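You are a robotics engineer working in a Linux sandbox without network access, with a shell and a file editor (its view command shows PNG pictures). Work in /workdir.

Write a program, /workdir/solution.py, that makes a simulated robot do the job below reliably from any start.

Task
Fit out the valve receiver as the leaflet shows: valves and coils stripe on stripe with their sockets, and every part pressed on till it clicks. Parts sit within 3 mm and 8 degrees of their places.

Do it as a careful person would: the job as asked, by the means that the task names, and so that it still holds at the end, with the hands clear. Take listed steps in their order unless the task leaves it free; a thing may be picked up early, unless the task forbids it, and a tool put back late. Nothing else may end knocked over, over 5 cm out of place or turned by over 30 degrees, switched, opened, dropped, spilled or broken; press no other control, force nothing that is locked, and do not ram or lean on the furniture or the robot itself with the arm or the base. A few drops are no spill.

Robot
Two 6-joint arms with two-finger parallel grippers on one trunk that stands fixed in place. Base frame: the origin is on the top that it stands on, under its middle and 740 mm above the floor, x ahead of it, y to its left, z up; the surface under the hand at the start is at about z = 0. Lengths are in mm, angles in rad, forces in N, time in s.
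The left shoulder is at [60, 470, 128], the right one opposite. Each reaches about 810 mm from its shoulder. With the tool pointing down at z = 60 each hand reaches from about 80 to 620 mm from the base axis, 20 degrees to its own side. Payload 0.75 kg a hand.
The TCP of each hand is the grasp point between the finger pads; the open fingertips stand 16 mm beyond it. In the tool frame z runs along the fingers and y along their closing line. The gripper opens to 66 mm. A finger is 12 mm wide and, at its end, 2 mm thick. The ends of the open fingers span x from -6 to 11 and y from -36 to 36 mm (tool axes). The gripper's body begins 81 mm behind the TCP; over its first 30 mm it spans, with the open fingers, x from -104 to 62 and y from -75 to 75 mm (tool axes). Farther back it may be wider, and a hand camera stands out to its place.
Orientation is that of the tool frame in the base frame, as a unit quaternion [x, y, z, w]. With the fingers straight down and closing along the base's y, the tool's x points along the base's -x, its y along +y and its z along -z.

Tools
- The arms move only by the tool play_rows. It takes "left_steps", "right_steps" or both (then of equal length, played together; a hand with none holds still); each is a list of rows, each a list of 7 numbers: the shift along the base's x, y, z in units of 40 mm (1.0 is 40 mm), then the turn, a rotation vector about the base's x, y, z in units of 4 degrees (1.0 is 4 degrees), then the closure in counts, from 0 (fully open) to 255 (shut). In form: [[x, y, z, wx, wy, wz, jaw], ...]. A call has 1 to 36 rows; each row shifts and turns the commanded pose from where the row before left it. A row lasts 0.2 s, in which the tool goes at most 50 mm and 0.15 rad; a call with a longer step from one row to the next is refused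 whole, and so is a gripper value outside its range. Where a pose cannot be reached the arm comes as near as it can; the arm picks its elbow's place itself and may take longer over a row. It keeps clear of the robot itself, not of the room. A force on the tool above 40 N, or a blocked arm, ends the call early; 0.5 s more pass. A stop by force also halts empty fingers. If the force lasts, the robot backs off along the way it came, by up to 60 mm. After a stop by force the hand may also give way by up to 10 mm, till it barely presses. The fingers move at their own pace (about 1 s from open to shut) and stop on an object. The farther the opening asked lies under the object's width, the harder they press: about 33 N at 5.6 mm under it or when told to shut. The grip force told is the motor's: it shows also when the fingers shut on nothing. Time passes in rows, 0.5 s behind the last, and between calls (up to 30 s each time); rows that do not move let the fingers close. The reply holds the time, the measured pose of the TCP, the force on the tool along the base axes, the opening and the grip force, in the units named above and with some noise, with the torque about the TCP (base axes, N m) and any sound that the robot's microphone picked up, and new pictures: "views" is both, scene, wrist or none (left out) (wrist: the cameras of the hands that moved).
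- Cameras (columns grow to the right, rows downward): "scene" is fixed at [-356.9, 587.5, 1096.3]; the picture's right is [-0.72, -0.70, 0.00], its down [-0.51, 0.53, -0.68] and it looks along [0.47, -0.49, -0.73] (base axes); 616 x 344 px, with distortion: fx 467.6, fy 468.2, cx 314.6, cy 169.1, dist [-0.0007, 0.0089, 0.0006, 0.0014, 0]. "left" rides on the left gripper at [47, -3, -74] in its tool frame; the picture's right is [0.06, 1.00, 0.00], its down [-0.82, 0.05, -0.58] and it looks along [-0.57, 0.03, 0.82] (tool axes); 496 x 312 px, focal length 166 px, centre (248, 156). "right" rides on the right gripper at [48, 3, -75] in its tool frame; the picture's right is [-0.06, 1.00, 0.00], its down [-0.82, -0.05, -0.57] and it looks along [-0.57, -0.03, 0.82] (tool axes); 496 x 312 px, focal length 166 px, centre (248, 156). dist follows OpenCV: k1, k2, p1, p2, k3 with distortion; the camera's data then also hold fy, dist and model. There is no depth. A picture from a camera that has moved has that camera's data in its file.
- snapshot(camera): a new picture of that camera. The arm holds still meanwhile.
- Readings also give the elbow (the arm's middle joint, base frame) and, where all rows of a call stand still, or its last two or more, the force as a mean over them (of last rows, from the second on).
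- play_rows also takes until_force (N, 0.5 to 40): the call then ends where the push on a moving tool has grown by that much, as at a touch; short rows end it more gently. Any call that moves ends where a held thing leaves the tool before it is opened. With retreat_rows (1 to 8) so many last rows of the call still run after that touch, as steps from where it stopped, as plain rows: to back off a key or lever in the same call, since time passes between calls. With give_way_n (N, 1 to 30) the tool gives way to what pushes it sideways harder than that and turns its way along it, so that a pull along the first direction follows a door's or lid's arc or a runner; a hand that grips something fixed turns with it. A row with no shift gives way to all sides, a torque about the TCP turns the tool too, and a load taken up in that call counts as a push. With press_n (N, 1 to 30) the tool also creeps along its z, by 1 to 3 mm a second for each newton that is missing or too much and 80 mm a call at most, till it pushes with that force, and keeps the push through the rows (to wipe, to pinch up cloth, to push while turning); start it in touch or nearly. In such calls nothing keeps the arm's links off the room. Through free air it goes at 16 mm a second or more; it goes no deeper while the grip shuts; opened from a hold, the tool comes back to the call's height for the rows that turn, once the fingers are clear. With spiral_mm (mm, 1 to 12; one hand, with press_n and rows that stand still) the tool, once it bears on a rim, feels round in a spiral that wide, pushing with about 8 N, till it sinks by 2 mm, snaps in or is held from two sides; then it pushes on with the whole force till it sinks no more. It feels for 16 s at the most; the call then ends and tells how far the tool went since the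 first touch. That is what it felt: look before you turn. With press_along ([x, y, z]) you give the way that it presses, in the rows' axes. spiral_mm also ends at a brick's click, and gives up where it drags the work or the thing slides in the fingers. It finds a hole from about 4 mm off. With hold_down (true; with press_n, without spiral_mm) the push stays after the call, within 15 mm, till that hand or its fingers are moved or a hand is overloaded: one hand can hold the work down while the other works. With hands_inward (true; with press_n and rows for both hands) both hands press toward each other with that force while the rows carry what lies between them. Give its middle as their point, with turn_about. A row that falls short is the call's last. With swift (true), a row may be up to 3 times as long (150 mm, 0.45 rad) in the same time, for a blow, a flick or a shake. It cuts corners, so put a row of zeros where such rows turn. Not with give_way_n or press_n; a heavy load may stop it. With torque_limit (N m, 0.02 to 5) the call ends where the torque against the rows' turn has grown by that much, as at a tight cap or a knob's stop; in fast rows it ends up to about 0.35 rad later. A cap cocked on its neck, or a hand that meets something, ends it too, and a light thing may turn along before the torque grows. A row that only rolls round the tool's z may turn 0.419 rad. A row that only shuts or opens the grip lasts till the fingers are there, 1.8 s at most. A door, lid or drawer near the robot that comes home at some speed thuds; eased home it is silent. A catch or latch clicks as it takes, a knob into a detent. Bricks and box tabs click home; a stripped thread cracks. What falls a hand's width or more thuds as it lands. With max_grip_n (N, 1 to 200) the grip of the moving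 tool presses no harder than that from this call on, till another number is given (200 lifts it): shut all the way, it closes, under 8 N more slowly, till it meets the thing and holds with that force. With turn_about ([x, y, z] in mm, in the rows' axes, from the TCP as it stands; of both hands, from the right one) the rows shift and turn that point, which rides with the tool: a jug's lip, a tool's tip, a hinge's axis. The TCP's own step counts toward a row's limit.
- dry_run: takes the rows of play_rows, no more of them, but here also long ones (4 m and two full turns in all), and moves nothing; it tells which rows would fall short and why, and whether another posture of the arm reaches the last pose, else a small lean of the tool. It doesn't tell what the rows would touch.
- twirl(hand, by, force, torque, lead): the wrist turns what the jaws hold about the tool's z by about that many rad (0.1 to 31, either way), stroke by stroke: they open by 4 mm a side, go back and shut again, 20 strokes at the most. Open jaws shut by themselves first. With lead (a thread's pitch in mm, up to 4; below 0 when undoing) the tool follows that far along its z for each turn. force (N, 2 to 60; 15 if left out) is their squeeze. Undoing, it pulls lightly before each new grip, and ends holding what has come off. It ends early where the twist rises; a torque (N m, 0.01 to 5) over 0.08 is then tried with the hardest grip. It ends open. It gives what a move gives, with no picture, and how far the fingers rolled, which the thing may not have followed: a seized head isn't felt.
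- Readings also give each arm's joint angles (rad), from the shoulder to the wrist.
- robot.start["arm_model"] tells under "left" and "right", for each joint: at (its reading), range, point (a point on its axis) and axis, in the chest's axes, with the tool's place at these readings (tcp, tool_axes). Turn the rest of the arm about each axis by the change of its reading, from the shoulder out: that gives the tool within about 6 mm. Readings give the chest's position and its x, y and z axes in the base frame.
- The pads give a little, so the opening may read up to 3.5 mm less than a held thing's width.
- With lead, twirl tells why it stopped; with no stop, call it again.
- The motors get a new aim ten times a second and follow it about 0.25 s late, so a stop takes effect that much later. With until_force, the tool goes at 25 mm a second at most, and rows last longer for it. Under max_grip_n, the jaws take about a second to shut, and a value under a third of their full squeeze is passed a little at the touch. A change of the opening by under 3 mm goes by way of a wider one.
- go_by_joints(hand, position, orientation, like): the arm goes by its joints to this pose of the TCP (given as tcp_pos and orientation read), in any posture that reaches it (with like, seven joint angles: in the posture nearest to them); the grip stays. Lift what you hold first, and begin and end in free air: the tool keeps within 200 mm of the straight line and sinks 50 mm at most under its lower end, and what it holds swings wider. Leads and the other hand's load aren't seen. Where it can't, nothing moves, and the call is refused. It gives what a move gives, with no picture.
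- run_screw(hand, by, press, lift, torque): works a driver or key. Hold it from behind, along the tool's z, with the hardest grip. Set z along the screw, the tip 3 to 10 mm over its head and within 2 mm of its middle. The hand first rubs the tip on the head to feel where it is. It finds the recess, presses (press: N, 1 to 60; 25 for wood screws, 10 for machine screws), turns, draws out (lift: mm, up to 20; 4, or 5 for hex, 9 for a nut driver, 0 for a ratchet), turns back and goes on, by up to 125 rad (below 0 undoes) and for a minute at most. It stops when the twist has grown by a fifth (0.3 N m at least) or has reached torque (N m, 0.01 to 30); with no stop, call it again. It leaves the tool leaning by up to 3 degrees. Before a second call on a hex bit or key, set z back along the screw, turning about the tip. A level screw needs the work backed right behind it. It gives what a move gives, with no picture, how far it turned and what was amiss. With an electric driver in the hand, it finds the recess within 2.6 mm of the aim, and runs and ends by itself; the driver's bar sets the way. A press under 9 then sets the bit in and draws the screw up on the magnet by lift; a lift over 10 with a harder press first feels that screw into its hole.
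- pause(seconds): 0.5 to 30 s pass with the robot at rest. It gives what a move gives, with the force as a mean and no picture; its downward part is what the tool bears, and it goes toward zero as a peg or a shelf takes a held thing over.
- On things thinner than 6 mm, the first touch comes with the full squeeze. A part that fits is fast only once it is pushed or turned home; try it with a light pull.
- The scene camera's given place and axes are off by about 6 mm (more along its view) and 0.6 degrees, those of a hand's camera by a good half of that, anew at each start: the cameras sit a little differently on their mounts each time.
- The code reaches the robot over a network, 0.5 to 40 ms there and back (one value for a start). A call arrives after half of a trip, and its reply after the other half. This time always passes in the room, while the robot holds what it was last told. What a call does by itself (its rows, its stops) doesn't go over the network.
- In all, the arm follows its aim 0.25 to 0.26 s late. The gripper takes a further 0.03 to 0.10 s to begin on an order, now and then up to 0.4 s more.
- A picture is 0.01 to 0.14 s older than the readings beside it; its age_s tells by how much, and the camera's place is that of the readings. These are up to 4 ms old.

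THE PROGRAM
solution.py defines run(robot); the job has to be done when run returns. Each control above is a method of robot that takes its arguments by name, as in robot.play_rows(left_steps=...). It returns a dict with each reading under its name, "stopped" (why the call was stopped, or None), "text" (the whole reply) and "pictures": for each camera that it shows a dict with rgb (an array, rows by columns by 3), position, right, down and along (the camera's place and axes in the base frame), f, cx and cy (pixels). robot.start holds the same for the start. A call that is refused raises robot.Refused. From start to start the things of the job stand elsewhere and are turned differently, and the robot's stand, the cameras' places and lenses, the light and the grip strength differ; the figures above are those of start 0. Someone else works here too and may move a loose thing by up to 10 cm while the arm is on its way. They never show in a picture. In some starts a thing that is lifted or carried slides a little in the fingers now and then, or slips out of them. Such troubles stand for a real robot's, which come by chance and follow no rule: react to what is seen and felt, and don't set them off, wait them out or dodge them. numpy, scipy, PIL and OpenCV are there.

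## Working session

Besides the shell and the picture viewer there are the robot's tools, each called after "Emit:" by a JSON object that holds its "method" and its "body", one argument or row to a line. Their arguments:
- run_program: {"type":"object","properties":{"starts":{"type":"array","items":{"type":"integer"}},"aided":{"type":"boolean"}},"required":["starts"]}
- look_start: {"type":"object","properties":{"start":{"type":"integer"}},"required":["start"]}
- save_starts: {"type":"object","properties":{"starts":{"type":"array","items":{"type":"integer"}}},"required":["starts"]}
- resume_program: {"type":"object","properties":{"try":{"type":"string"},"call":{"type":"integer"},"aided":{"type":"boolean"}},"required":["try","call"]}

Start 0 reads:
time: 0.0
left_tcp_pos: [286.3, 36.1, 248.6]
left_orientation: [0.004, 1.0, 0.008, -0.004]
left_ft_force: [-0.3, -0.9, 0.0]
left_ft_torque: [0.02, 0.03, 0.01]
left_gripper_width: 65.9
left_grasp_force: 0.1
left_joint angles: [1.091, 0.557, 0.0, 0.686, 0.0, 1.918, 1.084]
left_elbow: [158.9, 283.1, 349.3]
right_tcp_pos: [347.6, -231.2, 250.7]
right_orientation: [-0.002, 1.0, -0.004, -0.005]
right_ft_force: [-0.2, 0.2, -0.2]
right_ft_torque: [0.0, 0.01, -0.02]
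right_gripper_width: 66.2
right_grasp_force: 0.0
right_joint angles: [0.693, 0.061, 0.0, 1.421, 0.0, 1.674, 0.688]
right_elbow: [119.0, -421.2, 425.4]
chest position: [-0.2, 0.2, 128.1]
chest axes: [[1.0, 0.0, 0.0], [0.0, 1.0, 0.0], [0.0, 0.0, 1.0]]
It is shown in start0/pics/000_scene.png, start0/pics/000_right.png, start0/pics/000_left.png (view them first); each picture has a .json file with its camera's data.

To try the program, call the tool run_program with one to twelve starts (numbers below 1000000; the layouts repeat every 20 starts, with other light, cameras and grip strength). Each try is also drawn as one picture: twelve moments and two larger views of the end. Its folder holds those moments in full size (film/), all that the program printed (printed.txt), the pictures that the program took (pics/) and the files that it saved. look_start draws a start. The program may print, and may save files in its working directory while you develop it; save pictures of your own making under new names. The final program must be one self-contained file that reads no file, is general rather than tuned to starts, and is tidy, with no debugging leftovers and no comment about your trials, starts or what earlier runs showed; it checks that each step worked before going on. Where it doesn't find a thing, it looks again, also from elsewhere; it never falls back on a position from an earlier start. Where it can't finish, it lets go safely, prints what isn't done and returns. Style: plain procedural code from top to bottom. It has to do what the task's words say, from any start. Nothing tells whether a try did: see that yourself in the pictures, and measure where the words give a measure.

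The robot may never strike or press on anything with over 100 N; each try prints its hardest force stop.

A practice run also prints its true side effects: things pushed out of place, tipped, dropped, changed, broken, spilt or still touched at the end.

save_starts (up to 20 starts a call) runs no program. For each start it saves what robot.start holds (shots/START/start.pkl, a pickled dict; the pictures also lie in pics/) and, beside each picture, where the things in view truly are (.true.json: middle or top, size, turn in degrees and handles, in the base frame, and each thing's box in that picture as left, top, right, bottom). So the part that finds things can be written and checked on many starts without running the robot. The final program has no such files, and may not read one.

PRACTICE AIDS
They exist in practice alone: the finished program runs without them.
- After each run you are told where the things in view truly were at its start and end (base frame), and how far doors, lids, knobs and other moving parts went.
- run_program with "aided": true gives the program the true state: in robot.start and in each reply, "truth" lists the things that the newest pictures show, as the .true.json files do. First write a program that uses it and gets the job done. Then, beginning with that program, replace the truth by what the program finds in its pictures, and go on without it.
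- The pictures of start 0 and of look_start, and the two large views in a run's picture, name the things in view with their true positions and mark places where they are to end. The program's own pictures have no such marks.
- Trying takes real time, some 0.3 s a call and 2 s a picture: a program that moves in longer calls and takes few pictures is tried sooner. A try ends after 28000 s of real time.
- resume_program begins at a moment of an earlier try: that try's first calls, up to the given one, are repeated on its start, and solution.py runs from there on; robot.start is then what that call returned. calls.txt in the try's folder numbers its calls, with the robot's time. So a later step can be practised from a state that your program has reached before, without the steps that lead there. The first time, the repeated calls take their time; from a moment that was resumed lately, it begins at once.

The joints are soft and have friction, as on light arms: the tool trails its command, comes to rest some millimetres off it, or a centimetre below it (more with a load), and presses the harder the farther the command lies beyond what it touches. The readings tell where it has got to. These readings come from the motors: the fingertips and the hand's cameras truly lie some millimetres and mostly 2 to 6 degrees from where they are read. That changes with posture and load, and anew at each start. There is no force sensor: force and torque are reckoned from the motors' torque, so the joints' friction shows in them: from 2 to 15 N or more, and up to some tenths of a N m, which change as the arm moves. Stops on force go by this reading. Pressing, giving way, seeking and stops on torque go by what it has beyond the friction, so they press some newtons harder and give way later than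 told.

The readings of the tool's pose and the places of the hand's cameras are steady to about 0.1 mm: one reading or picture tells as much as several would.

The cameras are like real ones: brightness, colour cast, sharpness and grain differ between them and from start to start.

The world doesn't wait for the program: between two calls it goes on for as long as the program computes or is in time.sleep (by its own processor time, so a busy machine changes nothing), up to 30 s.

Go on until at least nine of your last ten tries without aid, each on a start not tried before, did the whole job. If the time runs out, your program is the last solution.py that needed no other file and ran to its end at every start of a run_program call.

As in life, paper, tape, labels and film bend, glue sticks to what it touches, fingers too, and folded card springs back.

```bash
cd /workdir; ls -laR . | head -50; for f in start0/pics/*.json; do echo $f; cat $f; echo; done; nproc; python3 -V
```

```text
.:
total 16
drwxr-xr-x  4 agent agent 4096 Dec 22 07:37 .
drwxr-xr-x 22 root  root  4096 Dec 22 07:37 ..
drwxr-xr-x  2 agent agent 4096 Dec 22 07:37 pics
drwxr-xr-x  3 agent agent 4096 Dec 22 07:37 start0

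./pics:
total 8
drwxr-xr-x 2 agent agent 4096 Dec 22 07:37 .
drwxr-xr-x 4 agent agent 4096 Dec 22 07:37 ..

./start0:
total 12
drwxr-xr-x 3 agent agent 4096 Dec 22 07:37 .
drwxr-xr-x 4 agent agent 4096 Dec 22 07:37 ..
drwxr-xr-x 2 agent agent 4096 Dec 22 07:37 pics

./start0/pics:
total 752
drwxr-xr-x 2 agent agent   4096 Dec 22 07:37 .
drwxr-xr-x 3 agent agent   4096 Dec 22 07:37 ..
-rw-r--r-- 1 agent agent    193 Jan  1  1970 000_left.json
-rw-r--r-- 1 agent agent 225311 Jan  1  1970 000_left.png
-rw-r--r-- 1 agent agent    197 Jan  1  1970 000_right.json
-rw-r--r-- 1 agent agent 214430 Jan  1  1970 000_right.png
-rw-r--r-- 1 agent agent    276 Jan  1  1970 000_scene.json
-rw-r--r-- 1 agent agent 300914 Jan  1  1970 000_scene.png
start0/pics/000_left.json
{"position": [239.2, 31.5, 322.4], "right": [-0.0544, 0.9984, 0.0153], "down": [0.8214, 0.036, 0.5692], "along": [0.5678, 0.0436, -0.8221], "f": 166.0, "cx": 248.0, "cy": 156.0, "age_s": 0.118}
start0/pics/000_right.json
{"position": [299.5, -228.2, 325.3], "right": [0.0545, 0.9985, -0.0104], "down": [0.8228, -0.039, 0.5671], "along": [0.5658, -0.0395, -0.8236], "f": 166.0, "cx": 248.0, "cy": 156.0, "age_s": 0.104}
start0/pics/000_scene.json
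{"position": [-356.9, 587.5, 1096.3], "right": [-0.7165, -0.6976, 0.0], "down": [-0.5115, 0.5254, -0.6799], "along": [0.4743, -0.4872, -0.7333], "f": 467.6, "cx": 314.6, "cy": 169.1, "fy": 468.2, "dist": [-0.0007, 0.0089, 0.0006, 0.0014, 0], "model": "radial", "age_s": 0.116}
2
Python 3.13.15
```

View /workdir/start0/pics/000_scene.png

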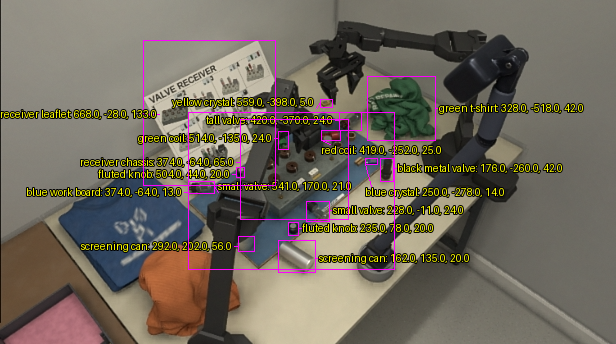

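View /workdir/start0/pics/000_right.png

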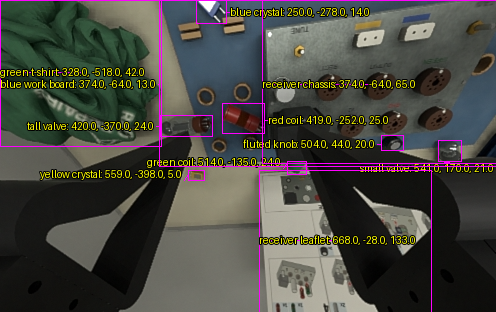

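View /workdir/start0/pics/000_left.png

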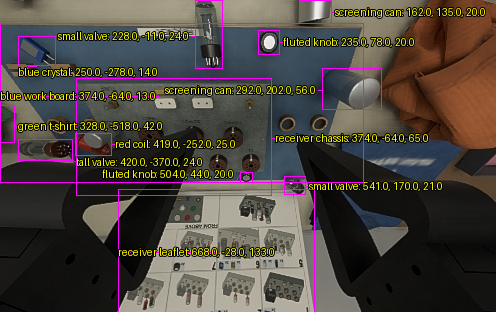

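Emit:
{"method": "save_starts", "body": {
  "starts": [0,1,2,3,4,5,6,7,8,9,10,11,12,13,14,15,16,17,18,19]
}}

```text
shots/0: start.pkl, pics/000_scene.true.json, pics/000_right.true.json, pics/000_left.true.json
shots/1: start.pkl, pics/000_scene.true.json, pics/000_right.true.json, pics/000_left.true.json
shots/2: start.pkl, pics/000_scene.true.json, pics/000_right.true.json, pics/000_left.true.json
shots/3: start.pkl, pics/000_scene.true.json, pics/000_right.true.json, pics/000_left.true.json
shots/4: start.pkl, pics/000_scene.true.json, pics/000_right.true.json, pics/000_left.true.json
shots/5: start.pkl, pics/000_scene.true.json, pics/000_right.true.json, pics/000_left.true.json
shots/6: start.pkl, pics/000_scene.true.json, pics/000_right.true.json, pics/000_left.true.json
shots/7: start.pkl, pics/000_scene.true.json, pics/000_right.true.json, pics/000_left.true.json
shots/8: start.pkl, pics/000_scene.true.json, pics/000_right.true.json, pics/000_left.true.json
shots/9: start.pkl, pics/000_scene.true.json, pics/000_right.true.json, pics/000_left.true.json
shots/10: start.pkl, pics/000_scene.true.json, pics/000_right.true.json, pics/000_left.true.json
shots/11: start.pkl, pics/000_scene.true.json, pics/000_right.true.json, pics/000_left.true.json
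shots/12: start.pkl, pics/000_scene.true.json, pics/000_right.true.json, pics/000_left.true.json
shots/13: start.pkl, pics/000_scene.true.json, pics/000_right.true.json, pics/000_left.true.json
shots/14: start.pkl, pics/000_scene.true.json, pics/000_right.true.json, pics/000_left.true.json
shots/15: start.pkl, pics/000_scene.true.json, pics/000_right.true.json, pics/000_left.true.json
shots/16: start.pkl, pics/000_scene.true.json, pics/000_right.true.json, pics/000_left.true.json
shots/17: start.pkl, pics/000_scene.true.json, pics/000_right.true.json, pics/000_left.true.json
shots/18: start.pkl, pics/000_scene.true.json, pics/000_right.true.json, pics/000_left.true.json
shots/19: start.pkl, pics/000_scene.true.json, pics/000_right.true.json, pics/000_left.true.json
```

```bash
cd /workdir; ls -R shots/0; cat shots/0/pics/000_scene.true.json; echo; python3 -c "
import pickle
d=pickle.load(open('shots/0/start.pkl','rb'))
for k,v in d.items():
    if k=='pictures':
        for c,p in v.items(): print(c,{a:(b if a!='rgb' else b.shape) for a,b in p.items()})
    else: print(k,':',v)
"; free -g; pip list 2>/dev/null; which gcc g++ cc
```

```text
shots/0:
pics
start.pkl

shots/0/pics:
000_left.json
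000_left.png
000_left.true.json
000_right.json
000_right.png
000_right.true.json
000_scene.json
000_scene.png
000_scene.true.json
{"time_s": 0.0, "things": [{"name": "small valve", "centre": [541.0, 170.0, 21.0], "size": [30.0, 30.0, 82.0], "yaw": -74.0, "tilt": 77, "foot_top_z": [-8.0, 49.0], "box": [188, 181, 214, 193]}, {"name": "small valve", "centre": [228.0, -11.0, 24.0], "size": [30.0, 30.0, 82.0], "yaw": -87.0, "tilt": 92, "foot_top_z": [7.0, 40.0], "box": [306, 201, 329, 221]}, {"name": "tall valve", "centre": [420.0, -370.0, 24.0], "size": [42.0, 45.0, 112.0], "yaw": 71.0, "tilt": 102, "foot_top_z": [-10.0, 58.0], "box": [339, 112, 361, 130]}, {"name": "black metal valve", "centre": [176.0, -260.0, 42.0], "size": [32.0, 32.0, 84.0], "yaw": 109.0, "tilt": 0, "foot_top_z": [0.0, 84.0], "box": [380, 158, 393, 181]}, {"name": "red coil", "centre": [419.0, -252.0, 25.0], "size": [33.0, 33.0, 80.0], "yaw": -32.0, "tilt": 89, "foot_top_z": [7.0, 42.0], "box": [321, 130, 340, 140]}, {"name": "green coil", "centre": [514.0, -135.0, 24.0], "size": [33.0, 33.0, 80.0], "yaw": 57.0, "tilt": 91, "foot_top_z": [7.0, 41.0], "box": [278, 131, 288, 149]}, {"name": "blue crystal", "centre": [250.0, -278.0, 14.0], "size": [21.0, 10.0, 39.0], "yaw": -48.0, "tilt": 90, "foot_top_z": [9.0, 19.0], "box": [365, 158, 377, 164]}, {"name": "yellow crystal", "centre": [559.0, -398.0, 5.0], "size": [21.0, 10.0, 39.0], "yaw": -17.0, "tilt": 90, "foot_top_z": [0.0, 10.0], "box": [320, 99, 332, 107]}, {"name": "screening can", "centre": [292.0, 202.0, 56.0], "size": [42.0, 42.0, 93.0], "yaw": 109.0, "tilt": 0, "foot_top_z": [9.0, 102.0], "box": [238, 236, 254, 251]}, {"name": "fluted knob", "centre": [235.0, 78.0, 20.0], "size": [30.0, 30.0, 21.0], "yaw": 1.0, "tilt": 0, "foot_top_z": [9.0, 30.0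], "box": [288, 222, 298, 235]}, {"name": "screening can", "centre": [162.0, 135.0, 20.0], "size": [42.0, 42.0, 93.0], "yaw": 98.0, "tilt": 90, "foot_top_z": [-8.0, 49.0], "box": [278, 240, 315, 272]}, {"name": "fluted knob", "centre": [504.0, 44.0, 20.0], "size": [30.0, 30.0, 21.0], "yaw": -80.0, "tilt": 0, "foot_top_z": [9.0, 30.0], "box": [236, 167, 244, 177]}, {"name": "receiver chassis", "centre": [374.0, -64.0, 65.0], "size": [290.0, 176.0, 112.0], "yaw": -90.0, "tilt": 0, "foot_top_z": [9.0, 121.0], "box": [240, 119, 348, 219]}, {"name": "blue work board", "centre": [374.0, -64.0, 13.0], "size": [580.0, 320.0, 25.0], "yaw": -90.0, "tilt": 0, "foot_top_z": [0.0, 25.0], "box": [188, 112, 394, 269]}, {"name": "green t-shirt", "centre": [328.0, -518.0, 42.0], "corners": [[180.0, -532.0, 7.0], [356.0, -640.0, 21.0], [430.0, -506.0, 40.0], [281.0, -399.0, 5.0]], "top_z": 152.0, "own_corners": [[292.0, -397.0, 2.0], [195.0, -551.0, 11.0], [265.0, -576.0, 11.0], [342.0, -465.0, 1.0]], "lies_open": 0.12, "neck": [277.0, -623.0, 8.0], "box": [367, 76, 435, 140]}, {"name": "receiver leaflet", "centre": [668.0, -28.0, 133.0], "size": [420.0, 193.0, 265.0], "yaw": -90.0, "tilt": 0, "foot_top_z": [0.0, 265.0], "box": [143, 40, 275, 185]}]}
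stopped : None
text : time: 0.0
left_tcp_pos: [286.3, 36.1, 248.6]
left_orientation: [0.004, 1.0, 0.008, -0.004]
left_ft_force: [-0.3, -0.9, 0.0]
left_ft_torque: [0.02, 0.03, 0.01]
left_gripper_width: 65.9
left_grasp_force: 0.1
left_joint angles: [1.091, 0.557, 0.0, 0.686, 0.0, 1.918, 1.084]
left_elbow: [158.9, 283.1, 349.3]
right_tcp_pos: [347.6, -231.2, 250.7]
right_orientation: [-0.002, 1.0, -0.004, -0.005]
right_ft_force: [-0.2, 0.2, -0.2]
right_ft_torque: [0.0, 0.01, -0.02]
right_gripper_width: 66.2
right_grasp_force: 0.0
right_joint angles: [0.693, 0.061, 0.0, 1.421, 0.0, 1.674, 0.688]
right_elbow: [119.0, -421.2, 425.4]
chest position: [-0.2, 0.2, 128.1]
chest axes: [[1.0, 0.0, 0.0], [0.0, 1.0, 0.0], [0.0, 0.0, 1.0]]
time : 0.0
left_tcp_pos : [286.3, 36.1, 248.6]
left_orientation : [0.004, 1.0, 0.008, -0.004]
left_ft_force : [-0.3, -0.9, 0.0]
left_ft_torque : [0.02, 0.03, 0.01]
left_gripper_width : 65.9
left_grasp_force : 0.1
left_joint angles : [1.091, 0.557, 0.0, 0.686, 0.0, 1.918, 1.084]
left_elbow : [158.9, 283.1, 349.3]
right_tcp_pos : [347.6, -231.2, 250.7]
right_orientation : [-0.002, 1.0, -0.004, -0.005]
right_ft_force : [-0.2, 0.2, -0.2]
right_ft_torque : [0.0, 0.01, -0.02]
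right_gripper_width : 66.2
right_grasp_force : 0.0
right_joint angles : [0.693, 0.061, 0.0, 1.421, 0.0, 1.674, 0.688]
right_elbow : [119.0, -421.2, 425.4]
chest position : [-0.2, 0.2, 128.1]
chest axes : [[1.0, 0.0, 0.0], [0.0, 1.0, 0.0], [0.0, 0.0, 1.0]]
scene {'position': array([-356.9,  587.5, 1096.3]), 'right': array([-0.7165, -0.6976,  0.    ]), 'down': array([-0.5115,  0.5254, -0.6799]), 'along': array([ 0.4743, -0.4872, -0.7333]), 'f': 467.6, 'cx': 314.6, 'cy': 169.1, 'fy': 468.2, 'dist': array([-0.0007,  0.0089,  0.0006,  0.0014,  0.    ]), 'model': 'radial', 'age_s': 0.116, 'rgb': (344, 616, 3)}
right {'position': array([ 299.5, -228.2,  325.3]), 'right': array([ 0.0545,  0.9985, -0.0104]), 'down': array([ 0.8228, -0.039 ,  0.5671]), 'along': array([ 0.5658, -0.0395, -0.8236]), 'f': 166.0, 'cx': 248.0, 'cy': 156.0, 'age_s': 0.104, 'rgb': (312, 496, 3)}
left {'position': array([239.2,  31.5, 322.4]), 'right': array([-0.0544,  0.9984,  0.0153]), 'down': array([0.8214, 0.036 , 0.5692]), 'along': array([ 0.5678,  0.0436, -0.8221]), 'f': 166.0, 'cx': 248.0, 'cy': 156.0, 'age_s': 0.118, 'rgb': (312, 496, 3)}
arm_model : {'left': {'at': [1.09048, 0.55624, 0.0, 0.68557, 0.0007, 1.91742, 1.0835], 'range': [[-3.05433, 3.05433], [-1.81514, 1.22173], [0.0, 0.0], [0.03491, 3.10669], [-3.05433, 3.05433], [-1.8326, 2.19911], [-3.05433, 3.05433]], 'point': [[60.0, 470.0, -48.0], [60.0, 470.0, 0.0], [60.0, 470.0, 0.0], [156.6, 284.7, 223.4], [244.0, 116.8, 288.0], [287.8, 32.9, 320.3], [286.8, 34.5, 215.6]], 'axis': [[0.0, 0.0, -1.0], [0.8868, 0.4621, 0.0], [0.0, 0.0, 0.0], [0.8868, 0.4621, 0.0], [-0.4373, 0.8393, -0.3231], [0.8869, 0.4619, -0.0007], [0.0088, -0.0154, 0.9998]], 'slides': [False, False, False, False, False, False, False], 'tcp': [286.1, 36.0, 120.6], 'tool_axes':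 [[-0.9999, 0.0063, 0.0081], [0.0064, 0.9999, 0.0153], [-0.008, 0.0154, -0.9999]]}, 'right': {'at': [0.69255, 0.06091, 0.0, 1.4214, 0.00017, 1.67395, 0.68766], 'range': [[-3.05433, 3.05433], [-1.81514, 1.22173], [0.0, 0.0], [0.03491, 3.10669], [-3.05433, 3.05433], [-1.8326, 2.19911], [-3.05433, 3.05433]], 'point': [[60.0, -470.0, -48.0], [60.0, -470.0, 0.0], [60.0, -470.0, 0.0], [119.8, -420.4, 295.9], [273.1, -293.2, 313.6], [349.8, -229.6, 322.4], [348.6, -230.5, 217.7]], 'axis': [[0.0, 0.0, 1.0], [-0.6385, 0.7696, 0.0], [0.0, 0.0, 0.0], [-0.6385, 0.7696, 0.0], [0.7666, 0.636, 0.0885], [-0.6385, 0.7696, 0.0001], [-0.0113, -0.0092, -0.9999]], 'slides': [False, False, False, False, False, False, False], 'tcp': [347.6, -231.4, 122.7], 'tool_axes': [[-0.9999, -0.0041, 0.0105], [-0.0042, 0.9999, -0.0092], [-0.0105, -0.0092, -0.9999]]}}
               total        used        free      shared  buff/cache   available
Mem:               3           0           3           0           0           3
Swap:              0           0           0which: no gcc in (/usr/local/sbin:/usr/local/bin:/usr/sbin:/usr/bin:/sbin:/bin)
which: no g++ in (/usr/local/sbin:/usr/local/bin:/usr/sbin:/usr/bin:/sbin:/bin)
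which: no cc in (/usr/local/sbin:/usr/local/bin:/usr/sbin:/usr/bin:/sbin:/bin)
```

```bash
cd /workdir; python3 -c "
import numpy, scipy, cv2, PIL; print(numpy.__version__, scipy.__version__, cv2.__version__, PIL.__version__)
"; mkdir -p dev v; cat > dev/up.py <<'E'
import sys,cv2
a=sys.argv
im=cv2.imread(a[1]); s=float(a[3]) if len(a)>3 else 3
if len(a)>4:
    x0,y0,x1,y1=map(int,a[4:8]); im=im[y0:y1,x0:x1]
cv2.imwrite(a[2],cv2.resize(im,None,fx=s,fy=s,interpolation=cv2.INTER_CUBIC))
E
python3 dev/up.py shots/0/pics/000_scene.png v/a.png 5 130 30 440 290
python3 dev/up.py shots/0/pics/000_left.png v/b.png 3
python3 dev/up.py shots/0/pics/000_right.png v/c.png 3
```

```text
2.3.5 1.16.1 4.12.0 12.3.0
```

View /workdir/v/a.png

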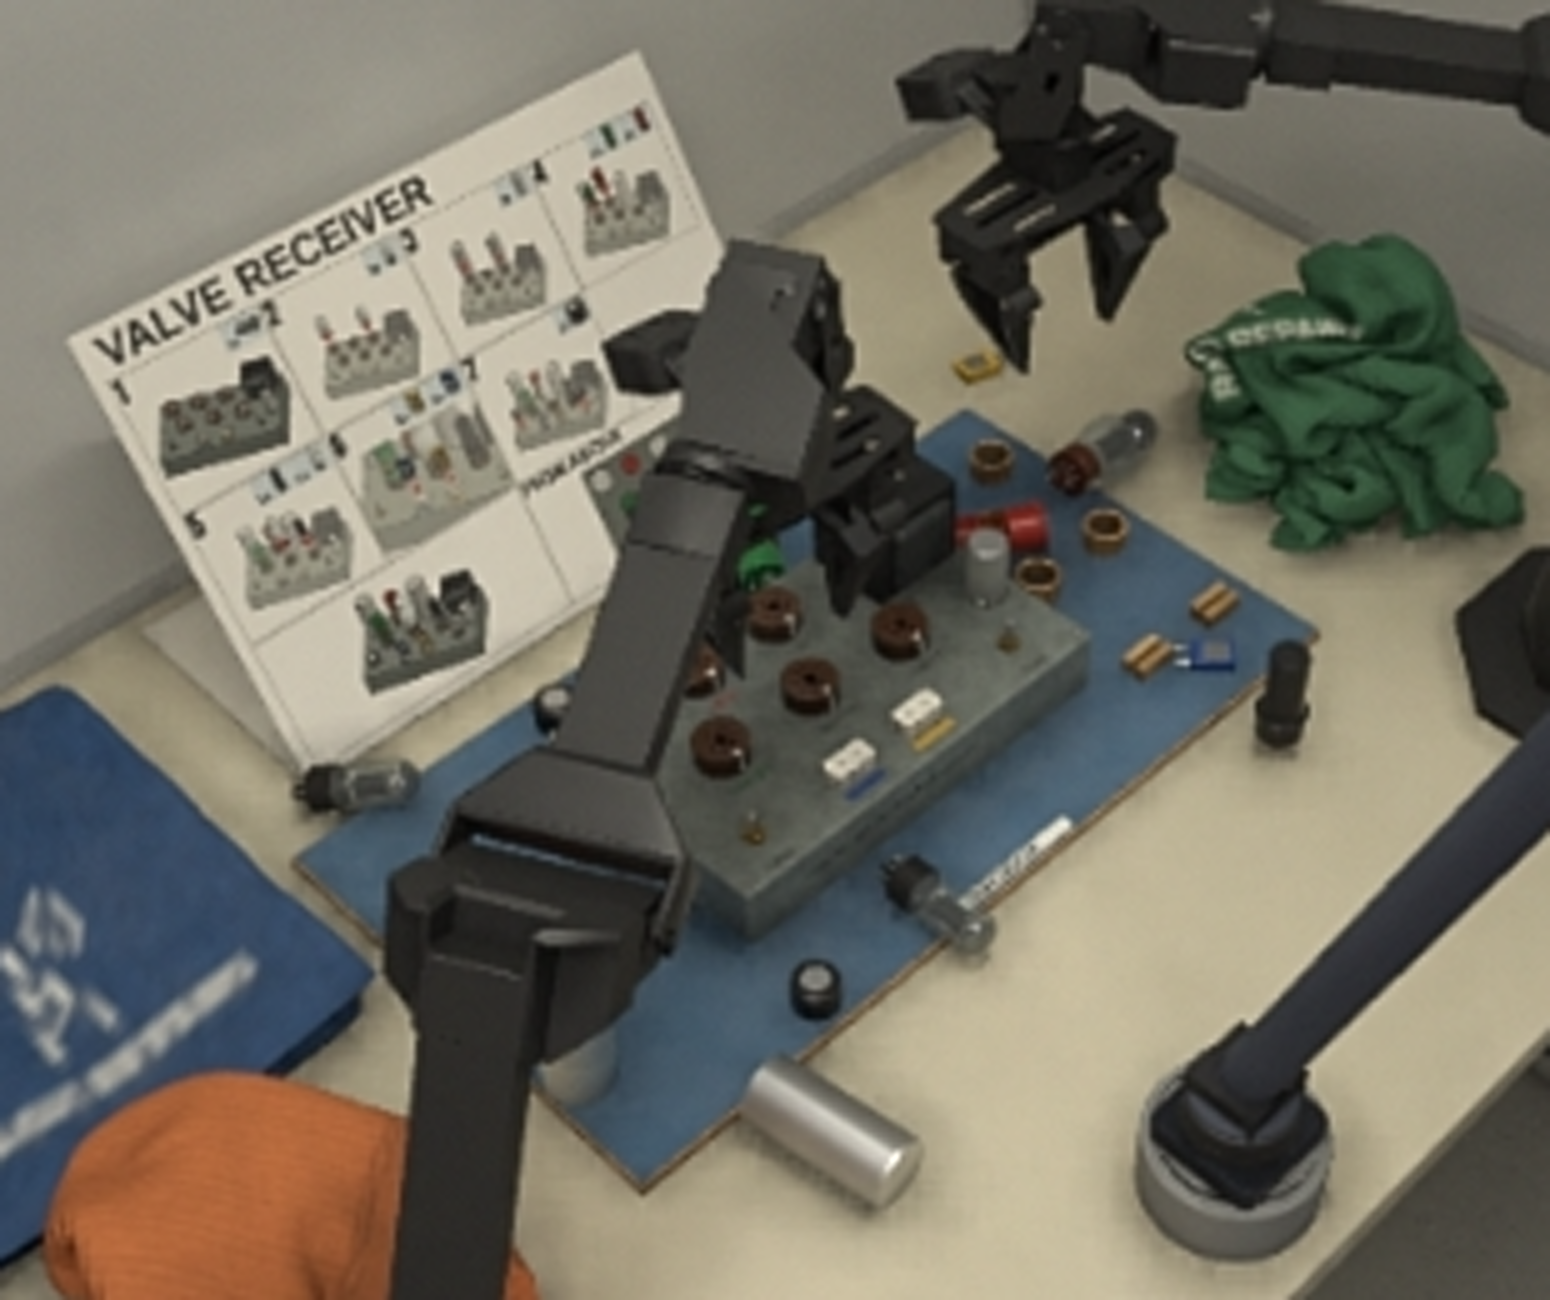

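View /workdir/v/b.png

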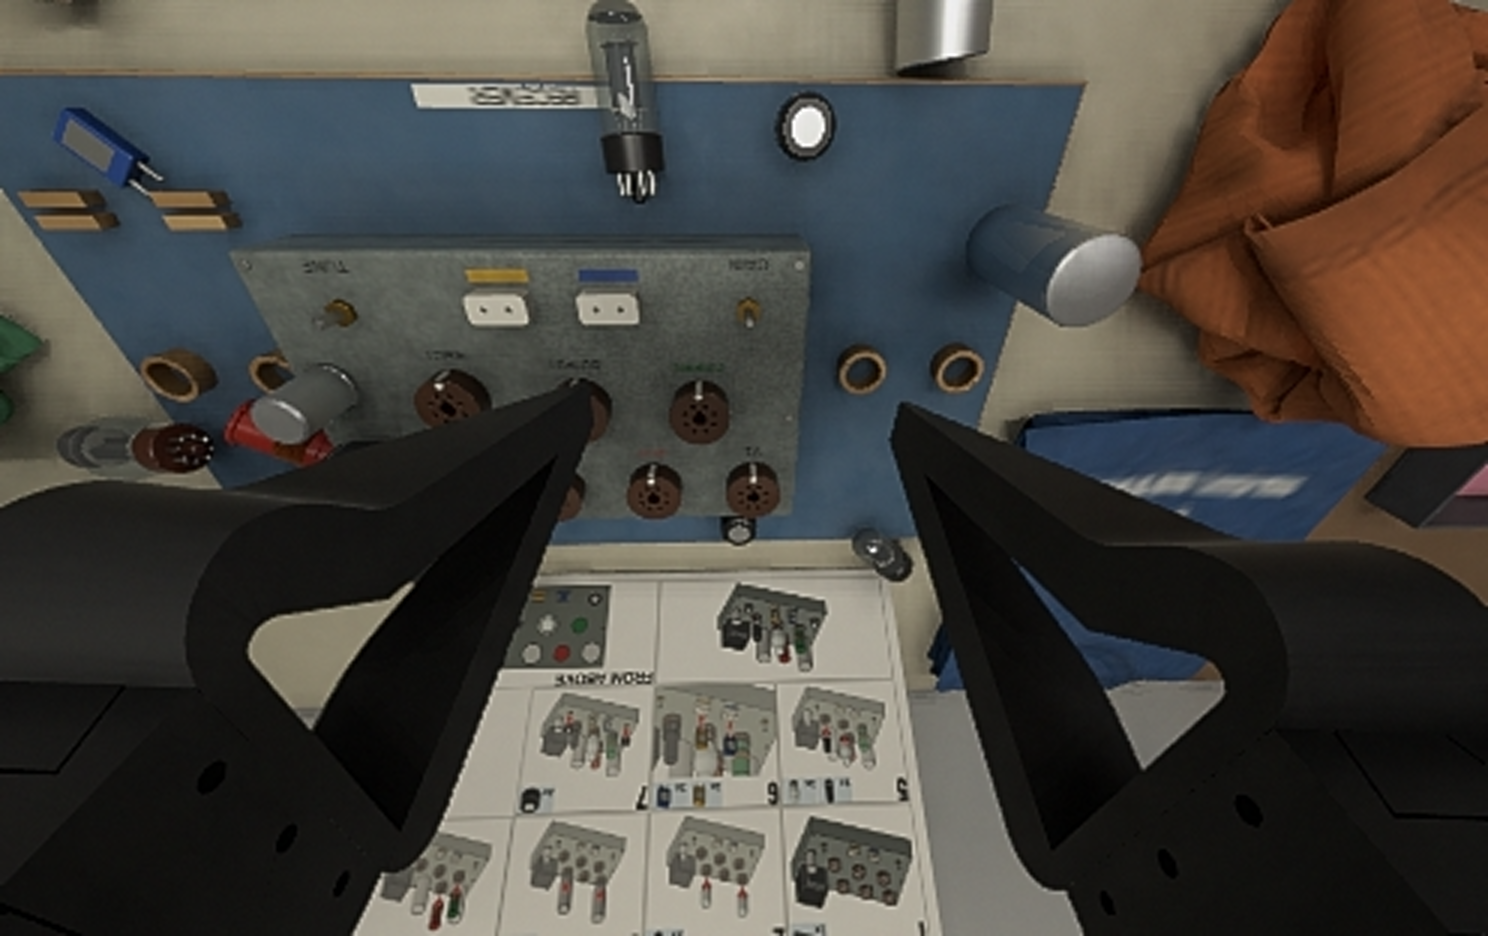

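View /workdir/v/c.png

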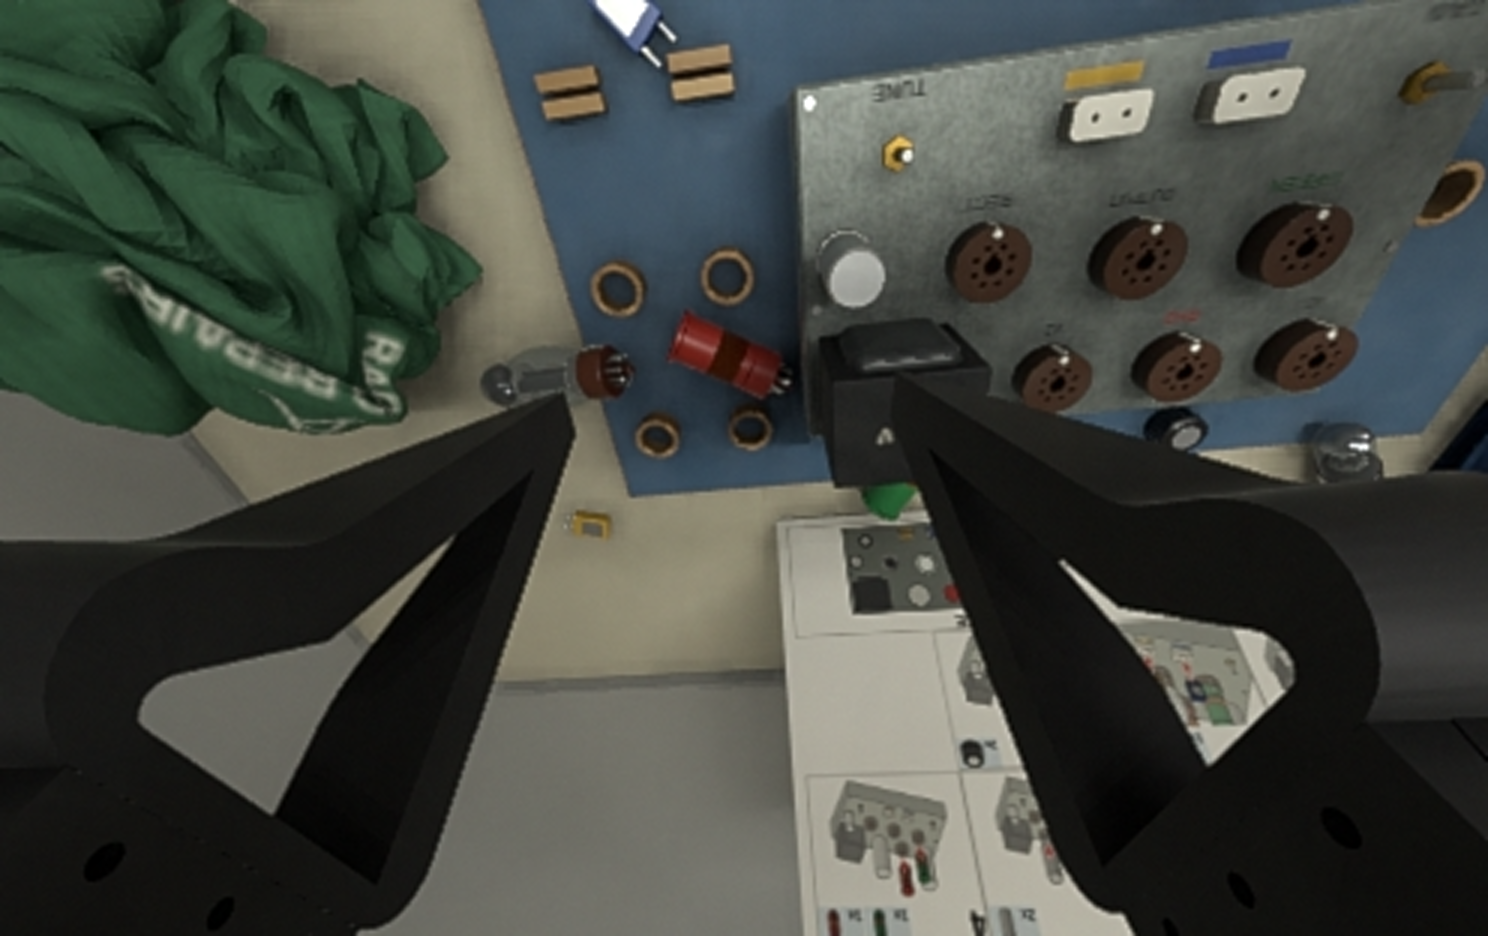

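```bash
cd /workdir; cat > dev/tab.py <<'E'
import json,sys
for s in range(20):
    th={}
    for c in ['scene','left','right']:
        for t in json.load(open(f'shots/{s}/pics/000_{c}.true.json'))['things']:
            th[(t['name'],tuple(t['centre']))]=t
    print('--- start',s)
    for t in th.values():
        print('  ',t['name'],t['centre'],t.get('size'),'yaw',t.get('yaw'),'tilt',t.get('tilt'),t.get('foot_top_z'), {k:v for k,v in t.items() if k not in('name','centre','size','yaw','tilt','foot_top_z','box','corners','own_corners','neck','lies_open','top_z')} or '')
E
python3 dev/tab.py | sed 's/\.0//g' | head -200
python3 - <<'E'
import cv2,numpy as np
for k in range(4):
    ims=[cv2.resize(cv2.imread(f'/workdir/shots/{s}/pics/000_scene.png'),None,fx=1.4,fy=1.4,interpolation=cv2.INTER_CUBIC) for s in [min(19,i) for i in range(k*6,k*6+6)]]
    cv2.imwrite(f'/workdir/v/m{k}.png',np.vstack([np.hstack(ims[i:i+2]) for i in (0,2,4)]))
E
```

```text
--- start 0
   small valve [541, 170, 21] [30, 30, 82] yaw -74 tilt 77 [-8, 49] 
   small valve [228, -11, 24] [30, 30, 82] yaw -87 tilt 92 [7, 40] 
   tall valve [420, -370, 24] [42, 45, 112] yaw 71 tilt 102 [-10, 58] 
   black metal valve [176, -260, 42] [32, 32, 84] yaw 109 tilt 0 [0, 84] 
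   red coil [419, -252, 25] [33, 33, 80] yaw -32 tilt 89 [7, 42] 
   green coil [514, -135, 24] [33, 33, 80] yaw 57 tilt 91 [7, 41] 
   blue crystal [250, -278, 14] [21, 10, 39] yaw -48 tilt 90 [9, 19] 
   yellow crystal [559, -398, 5] [21, 10, 39] yaw -17 tilt 90 [0, 10] 
   screening can [292, 202, 56] [42, 42, 93] yaw 109 tilt 0 [9, 102] 
   fluted knob [235, 78, 20] [30, 30, 21] yaw 1 tilt 0 [9, 30] 
   screening can [162, 135, 20] [42, 42, 93] yaw 98 tilt 90 [-8, 49] 
   fluted knob [504, 44, 20] [30, 30, 21] yaw -80 tilt 0 [9, 30] 
   receiver chassis [374, -64, 65] [290, 176, 112] yaw -90 tilt 0 [9, 121] 
   blue work board [374, -64, 13] [580, 320, 25] yaw -90 tilt 0 [0, 25] 
   green t-shirt [328, -518, 42] None yaw None tilt None None 
   receiver leaflet [668, -28, 133] [420, 193, 265] yaw -90 tilt 0 [0, 265] 
--- start 1
   small valve [254, 83, 24] [30, 30, 82] yaw -163 tilt 91 [8, 40] 
   small valve [282, 146, 24] [30, 30, 82] yaw -111 tilt 91 [8, 40] 
   tall valve [419, -324, 29] [42, 45, 112] yaw 42 tilt 86 [-4, 62] 
   black metal valve [233, -111, 24] [32, 32, 84] yaw -130 tilt 96 [4, 45] 
   red coil [474, -382, 40] [33, 33, 80] yaw -101 tilt 0 [0, 80] 
   green coil [195, -249, 40] [33, 33, 80] yaw -41 tilt 0 [0, 80] 
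   blue crystal [504, -21, 14] [21, 10, 39] yaw -68 tilt 90 [9, 19] 
   yellow crystal [183, -316, 5] [21, 10, 39] yaw -11 tilt 90 [0, 10] 
   screening can [347, 158, 56] [42, 42, 93] yaw 175 tilt 0 [9, 102] 
   fluted knob [151, -67, 11] [30, 30, 21] yaw -149 tilt 0 [0, 21] 
   screening can [127, 180, 47] [42, 42, 93] yaw 157 tilt 0 [0, 93] 
   fluted knob [501, 37, 20] [30, 30, 21] yaw 146 tilt 0 [9, 30] 
   receiver chassis [374, -64, 65] [290, 176, 112] yaw -90 tilt 0 [9, 121] 
   blue work board [374, -64, 13] [580, 320, 25] yaw -90 tilt 0 [0, 25] 
   orange t-shirt [278, 398, 51] None yaw None tilt None None 
   green t-shirt [329, -518, 42] None yaw None tilt None None 
--- start 2
   small valve [305, 188, 24] [30, 30, 82] yaw 71 tilt 91 [8, 40] 
   small valve [227, 119, 24] [30, 30, 82] yaw 104 tilt 92 [2, 45] 
   tall valve [512, -55, 30] [42, 45, 112] yaw 97 tilt 84 [3, 56] 
   black metal valve [176, -136, 42] [32, 32, 84] yaw -115 tilt 0 [0, 84] 
   red coil [236, -180, 24] [33, 33, 80] yaw -88 tilt 91 [7, 41] 
   green coil [420, -402, 16] [33, 33, 80] yaw 15 tilt 89 [-1, 34] 
   blue crystal [247, -80, 14] [21, 10, 39] yaw -46 tilt 90 [9, 19] 
   screening can [472, 191, 56] [42, 42, 93] yaw -90 tilt 0 [9, 102] 
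   fluted knob [230, 54, 20] [30, 30, 21] yaw 1 tilt 0 [9, 30] 
   screening can [406, 127, 56] [42, 42, 93] yaw 66 tilt 0 [9, 102] 
   fluted knob [197, 221, 15] [30, 30, 21] yaw 13 tilt 20 [-2, 31] 
   receiver chassis [374, -64, 65] [290, 176, 112] yaw -90 tilt 0 [9, 121] 
   blue work board [374, -64, 13] [580, 320, 25] yaw -90 tilt 0 [0, 25] 
   receiver leaflet [656, -56, 133] [420, 193, 265] yaw -89 tilt 0 [0, 265] 
   orange t-shirt [278, 398, 51] None yaw None tilt None None 
   folded blue t-shirt [582, 387, 29] [286, 372, 20] yaw -89 tilt 0 [20, 39] 
--- start 3
   small valve [267, 129, 24] [30, 30, 82] yaw -81 tilt 91 [8, 40] 
   small valve [204, -5, 21] [30, 30, 82] yaw 79 tilt 76 [-3, 45] 
   tall valve [237, -411, 22] [42, 45, 112] yaw 115 tilt 100 [-17, 61] 
   black metal valve [496, -404, 42] [32, 32, 84] yaw 119 tilt 0 [0, 84] 
   red coil [480, -252, 52] [33, 33, 80] yaw 154 tilt 1 [12, 92] 
   green coil [327, -324, 25] [33, 33, 80] yaw 30 tilt 89 [7, 42] 
   blue crystal [192, -119, 5] [21, 10, 39] yaw 179 tilt 90 [0, 10] 
   yellow crystal [531, -252, 14] [21, 10, 39] yaw -140 tilt 90 [9, 19] 
   screening can [508, 53, 56] [42, 42, 93] yaw 168 tilt 0 [9, 102] 
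   fluted knob [85, 167, 11] [30, 30, 21] yaw 66 tilt 0 [0, 21] 
   screening can [515, -119, 56] [42, 42, 93] yaw 148 tilt 0 [9, 102] 
   fluted knob [552, 176, 11] [30, 30, 21] yaw -96 tilt 0 [0, 21] 
   receiver chassis [374, -64, 65] [290, 176, 112] yaw -90 tilt 0 [9, 121] 
   blue work board [374, -64, 13] [580, 320, 25] yaw -90 tilt 0 [0, 25] 
   orange t-shirt [278, 398, 51] None yaw None tilt None None 
   green t-shirt [329, -518, 42] None yaw None tilt None None 
--- start 4
   small valve [233, 54, 24] [30, 30, 82] yaw 134 tilt 91 [8, 40] 
   small valve [211, 121, 23] [30, 30, 82] yaw -105 tilt 108 [-4, 50] 
   tall valve [284, -348, 30] [42, 45, 112] yaw -162 tilt 84 [3, 56] 
   black metal valve [526, -50, 24] [32, 32, 84] yaw -26 tilt 95 [5, 44] 
   red coil [512, -383, 40] [33, 33, 80] yaw 18 tilt 0 [0, 80] 
   green coil [219, -268, 25] [33, 33, 80] yaw -58 tilt 103 [-2, 52] 
   blue crystal [228, -20, 14] [21, 10, 39] yaw 99 tilt 90 [9, 19] 
   yellow crystal [247, -92, 14] [21, 10, 39] yaw 148 tilt 90 [9, 19] 
   screening can [496, 174, 56] [42, 42, 93] yaw -73 tilt 0 [9, 102] 
   fluted knob [160, -76, 11] [30, 30, 21] yaw -72 tilt 0 [0, 21] 
   screening can [512, 45, 56] [42, 42, 93] yaw 179 tilt 0 [9, 102] 
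   fluted knob [206, 207, 16] [30, 30, 21] yaw 144 tilt 30 [-3, 36] 
   receiver chassis [374, -64, 65] [290, 176, 112] yaw -90 tilt 0 [9, 121] 
   blue work board [374, -64, 13] [580, 320, 25] yaw -90 tilt 0 [0, 25] 
   orange t-shirt [278, 398, 51] None yaw None tilt None None 
   green t-shirt [329, -518, 42] None yaw None tilt None None 
--- start 5
   small valve [255, 199, 24] [30, 30, 82] yaw -117 tilt 91 [8, 40] 
   small valve [517, 62, 24] [30, 30, 82] yaw 95 tilt 92 [7, 40] 
   tall valve [318, -303, 29] [42, 45, 112] yaw -12 tilt 86 [-6, 64] 
   black metal valve [184, -230, 42] [32, 32, 84] yaw 125 tilt 0 [0, 84] 
   red coil [197, -54, 40] [33, 33, 80] yaw -178 tilt 0 [0, 80] 
   green coil [522, -207, 24] [33, 33, 80] yaw -116 tilt 88 [7, 42] 
   blue crystal [555, -398, 5] [21, 10, 39] yaw -9 tilt 90 [0, 10] 
   yellow crystal [180, -150, 5] [21, 10, 39] yaw -90 tilt 90 [0, 10] 
   screening can [434, 186, 56] [42, 42, 93] yaw 57 tilt 0 [9, 102] 
   fluted knob [359, 280, 11] [30, 30, 21] yaw 86 tilt 0 [0, 21] 
   screening can [163, 176, 47] [42, 42, 93] yaw 143 tilt 0 [0, 93] 
   fluted knob [525, 171, 20] [30, 30, 21] yaw -112 tilt 0 [9, 30] 
   receiver chassis [374, -64, 65] [290, 176, 112] yaw -90 tilt 0 [9, 121] 
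   blue work board [374, -64, 13] [580, 320, 25] yaw -90 tilt 0 [0, 25] 
   orange t-shirt [278, 398, 51] None yaw None tilt None None 
   receiver leaflet [659, -64, 133] [420, 193, 265] yaw -90 tilt 0 [0, 265] 
--- start 6
   small valve [207, 5, 21] [30, 30, 82] yaw -55 tilt 105 [-4, 47] 
   small valve [228, 154, 24] [30, 30, 82] yaw -92 tilt 92 [7, 40] 
   tall valve [174, -310, 21] [42, 45, 112] yaw -62 tilt 85 [-15, 56] 
   black metal valve [477, -373, 42] [32, 32, 84] yaw 13 tilt 0 [0, 84] 
   red coil [98, -216, 16] [33, 33, 80] yaw 171 tilt 89 [-7, 40] 
   green coil [331, -288, 25] [33, 33, 80] yaw -17 tilt 89 [2, 49] 
   blue crystal [530, -295, 14] [21, 10, 39] yaw -66 tilt 90 [9, 19] 
   yellow crystal [154, -257, 5] [21, 10, 39] yaw -7 tilt 90 [0, 10] 
   screening can [430, 190, 56] [42, 42, 93] yaw -108 tilt 0 [9, 102] 
   fluted knob [134, 153, 11] [30, 30, 21] yaw 137 tilt 0 [0, 21] 
   screening can [522, 108, 56] [42, 42, 93] yaw -99 tilt 0 [9, 102] 
   fluted knob [222, -93, 20] [30, 30, 21] yaw 89 tilt 0 [9, 30] 
   orange t-shirt [278, 398, 51] None yaw None tilt None None 
   green t-shirt [328, -518, 42] None yaw None tilt None None 
   folded blue t-shirt [583, 387, 29] [286, 372, 20] yaw -89 tilt 0 [20, 39] 
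   folded blue t-shirt [588, 393, 10] [286, 372, 20] yaw -91 tilt 0 [0, 20] 
--- start 7
   small valve [183, -43, 41] [30, 30, 82] yaw -48 tilt 0 [0, 82] 
   small valve [222, 184, 24] [30, 30, 82] yaw 140 tilt 91 [8, 40] 
   tall valve [239, -168, 30] [42, 45, 112] yaw 64 tilt 84 [3, 56] 
   black metal valve [489, -271, 25] [32, 32, 84] yaw -77 tilt 95 [3, 47] 
   red coil [524, 9, 24] [33, 33, 80] yaw 118 tilt 91 [6, 41] 
   green coil [184, -272, 40] [33, 33, 80] yaw -45 tilt 0 [0, 80] 
   blue crystal [352, -397, 8] [21, 10, 39] yaw -3 tilt 69 [-4, 20] 
   yellow crystal [490, -335, 14] [21, 10, 39] yaw 131 tilt 90 [9, 19] 
   screening can [497, 158, 56] [42, 42, 93] yaw 178 tilt 0 [9, 102] 
   fluted knob [171, 77, 11] [30, 30, 21] yaw 130 tilt 0 [0, 21] 
   screening can [520, 74, 56] [42, 42, 93] yaw 120 tilt 0 [9, 102] 
   fluted knob [291, 175, 20] [30, 30, 21] yaw 26 tilt 0 [9, 30] 
   orange t-shirt [278, 398, 51] None yaw None tilt None None 
   green t-shirt [328, -518, 42] None yaw None tilt None None 
   grey caddy [319, 688, 21] [184, 368, 42] yaw -90 tilt 0 [0, 42] 
   receiver chassis [374, -64, 65] [290, 176, 112] yaw -90 tilt 0 [9, 121] 
--- start 8
   small valve [214, 49, 22] [30, 30, 82] yaw 92 tilt 90 [3, 41] 
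   small valve [240, -139, 24] [30, 30, 82] yaw -59 tilt 91 [8, 40] 
   tall valve [506, -148, 30] [42, 45, 112] yaw -87 tilt 84 [3, 56] 
   black metal valve [299, -316, 24] [32, 32, 84] yaw -178 tilt 95 [5, 44] 
   red coil [195, -21, 40] [33, 33, 80] yaw 114 tilt 0 [0, 80] 
   green coil [418, -357, 23] [33, 33, 80] yaw 165 tilt 87 [4, 42] 
   blue crystal [535, -379, 5] [21, 10, 39] yaw 67 tilt 90 [0, 10] 
   yellow crystal [244, -314, 14] [21, 10, 39] yaw -55 tilt 90 [9, 19] 
   screening can [278, 125, 56] [42, 42, 93] yaw -125 tilt 0 [9, 102] 
   fluted knob [133, 37, 11] [30, 30, 21] yaw -34 tilt 0 [0, 21] 
   screening can [472, 122, 56] [42, 42, 93] yaw -90 tilt 0 [9, 102] 
   fluted knob [205, 245, 11] [30, 30, 21] yaw -62 tilt 0 [0, 21] 
   orange t-shirt [278, 398, 51] None yaw None tilt None None 
   green t-shirt [328, -518, 42] None yaw None tilt None None 
   folded blue t-shirt [583, 387, 29] [286, 372, 20] yaw -89 tilt 0 [20, 39] 
   folded blue t-shirt [588, 393, 10] [286, 372, 20] yaw -91 tilt 0 [0, 20] 
--- start 9
   small valve [221, 74, 24] [30, 30, 82] yaw 25 tilt 91 [8, 40] 
   small valve [523, -78, 24] [30, 30, 82] yaw 40 tilt 92 [7, 40] 
   tall valve [500, -347, 30] [42, 45, 112] yaw -119 tilt 84 [3, 56] 
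   black metal valve [187, -257, 42] [32, 32, 84] yaw -52 tilt 0 [0, 84] 
   red coil [308, -331, 25] [33, 33, 80] yaw -174 tilt 89 [7, 42] 
   green coil [402, -262, 25] [33, 33, 80] yaw -27 tilt 89 [7, 42] 
   blue crystal [203, 30, 10] [21, 10, 39] yaw -14 tilt 90 [0, 19] 
   yellow crystal [174, -93, 5] [21, 10, 39] yaw -22 tilt 90 [0, 10] 
   screening can [612, 182, 47] [42, 42, 93] yaw 8 tilt 0 [0, 93] 
   fluted knob [110, 133, 11] [30, 30, 21] yaw 99 tilt 0 [0, 21] 
   screening can [508, 7, 56] [42, 42, 93] yaw -62 tilt 0 [9, 102] 
   fluted knob [247, -37, 20] [30, 30, 21] yaw -14 tilt 0 [9, 30] 
   receiver chassis [374, -64, 65] [290, 176, 112] yaw -90 tilt 0 [9, 121] 
   blue work board [374, -64, 13] [580, 320, 25] yaw -90 tilt 0 [0, 25] 
   receiver leaflet [661, -69, 133] [420, 193, 265] yaw -90 tilt 0 [0, 265] 
   orange t-shirt [278, 398, 51] None yaw None tilt None None 
--- start 10
   small valve [501, 128, 24] [30, 30, 82] yaw 100 tilt 91 [8, 40] 
   small valve [220, 201, 23] [30, 30, 82] yaw 66 tilt 90 [5, 41] 
   tall valve [485, -351, 30] [42, 45, 112] yaw -18 tilt 84 [3, 56] 
   black metal valve [544, -333, 42] [32, 32, 84] yaw 88 tilt 0 [0, 84] 
   red coil [222, -13, 24] [33, 33, 80] yaw 82 tilt 88 [6, 42] 
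   green coil [313, -382, 16] [33, 33, 80] yaw -131 tilt 89 [-5, 37] 
   blue crystal [404, -355, 14] [21, 10, 39] yaw 127 tilt 90 [9, 19] 
   yellow crystal [231, 28, 14] [21, 10, 39] yaw 95 tilt 90 [9, 19] 
   screening can [519, 3, 56] [42, 42, 93] yaw 155 tilt 0 [9, 102] 
   fluted knob [351, 252, 11] [30, 30, 21] yaw -159 tilt 0 [0, 21] 
   screening can [437, 155, 56] [42, 42, 93] yaw -172 tilt 0 [9, 102] 
   fluted knob [222, -78, 20] [30, 30, 21] yaw -68 tilt 0 [9, 30] 
   receiver chassis [374, -64, 65] [290, 176, 112] yaw -90 tilt 0 [9, 121] 
   blue work board [374, -64, 13] [580, 320, 25] yaw -90 tilt 0 [0, 25] 
   green t-shirt [328, -518, 42] None yaw None tilt None None 
   receiver leaflet [659, -64, 133] [420, 193, 265] yaw -90 tilt 0 [0, 265] 
--- start 11
   small valve [223, 81, 24] [30, 30, 82] yaw 30 tilt 91 [8, 40] 
   small valve [305, 214, 24] [30, 30, 82] yaw -53 tilt 91 [8, 40] 
   tall valve [216, -192, 29] [42, 45, 112] yaw -6 tilt 80 [-2, 59] 
   black metal valve [550, -326, 42] [32, 32, 84] yaw 118 tilt 0 [0, 84] 
   red coil [207, 8, 23] [33, 33, 80] yaw -54 tilt 99 [-1, 46] 
   green coil [532, -391, 40] [33, 33, 80] yaw 164 tilt 0 [0, 80] 
   blue crystal [185, -307, 5] [21, 10, 39] yaw -2 tilt 90 [0, 10] 
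   yellow crystal [188, -91, 5] [21, 10, 39] yaw 111 tilt 90 [0, 10] 
   screening can [520, 14, 56] [42, 42, 93] yaw 127 tilt 0 [9, 102] 
   fluted knob [223, 197, 20] [30, 30, 21] yaw -171 tilt 0 [9, 30] 
   screening can [512, 121, 56] [42, 42, 93] yaw -126 tilt 0 [9, 102] 
   fluted knob [107, 12, 11] [30, 30, 21] yaw -152 tilt 0 [0, 21] 
```

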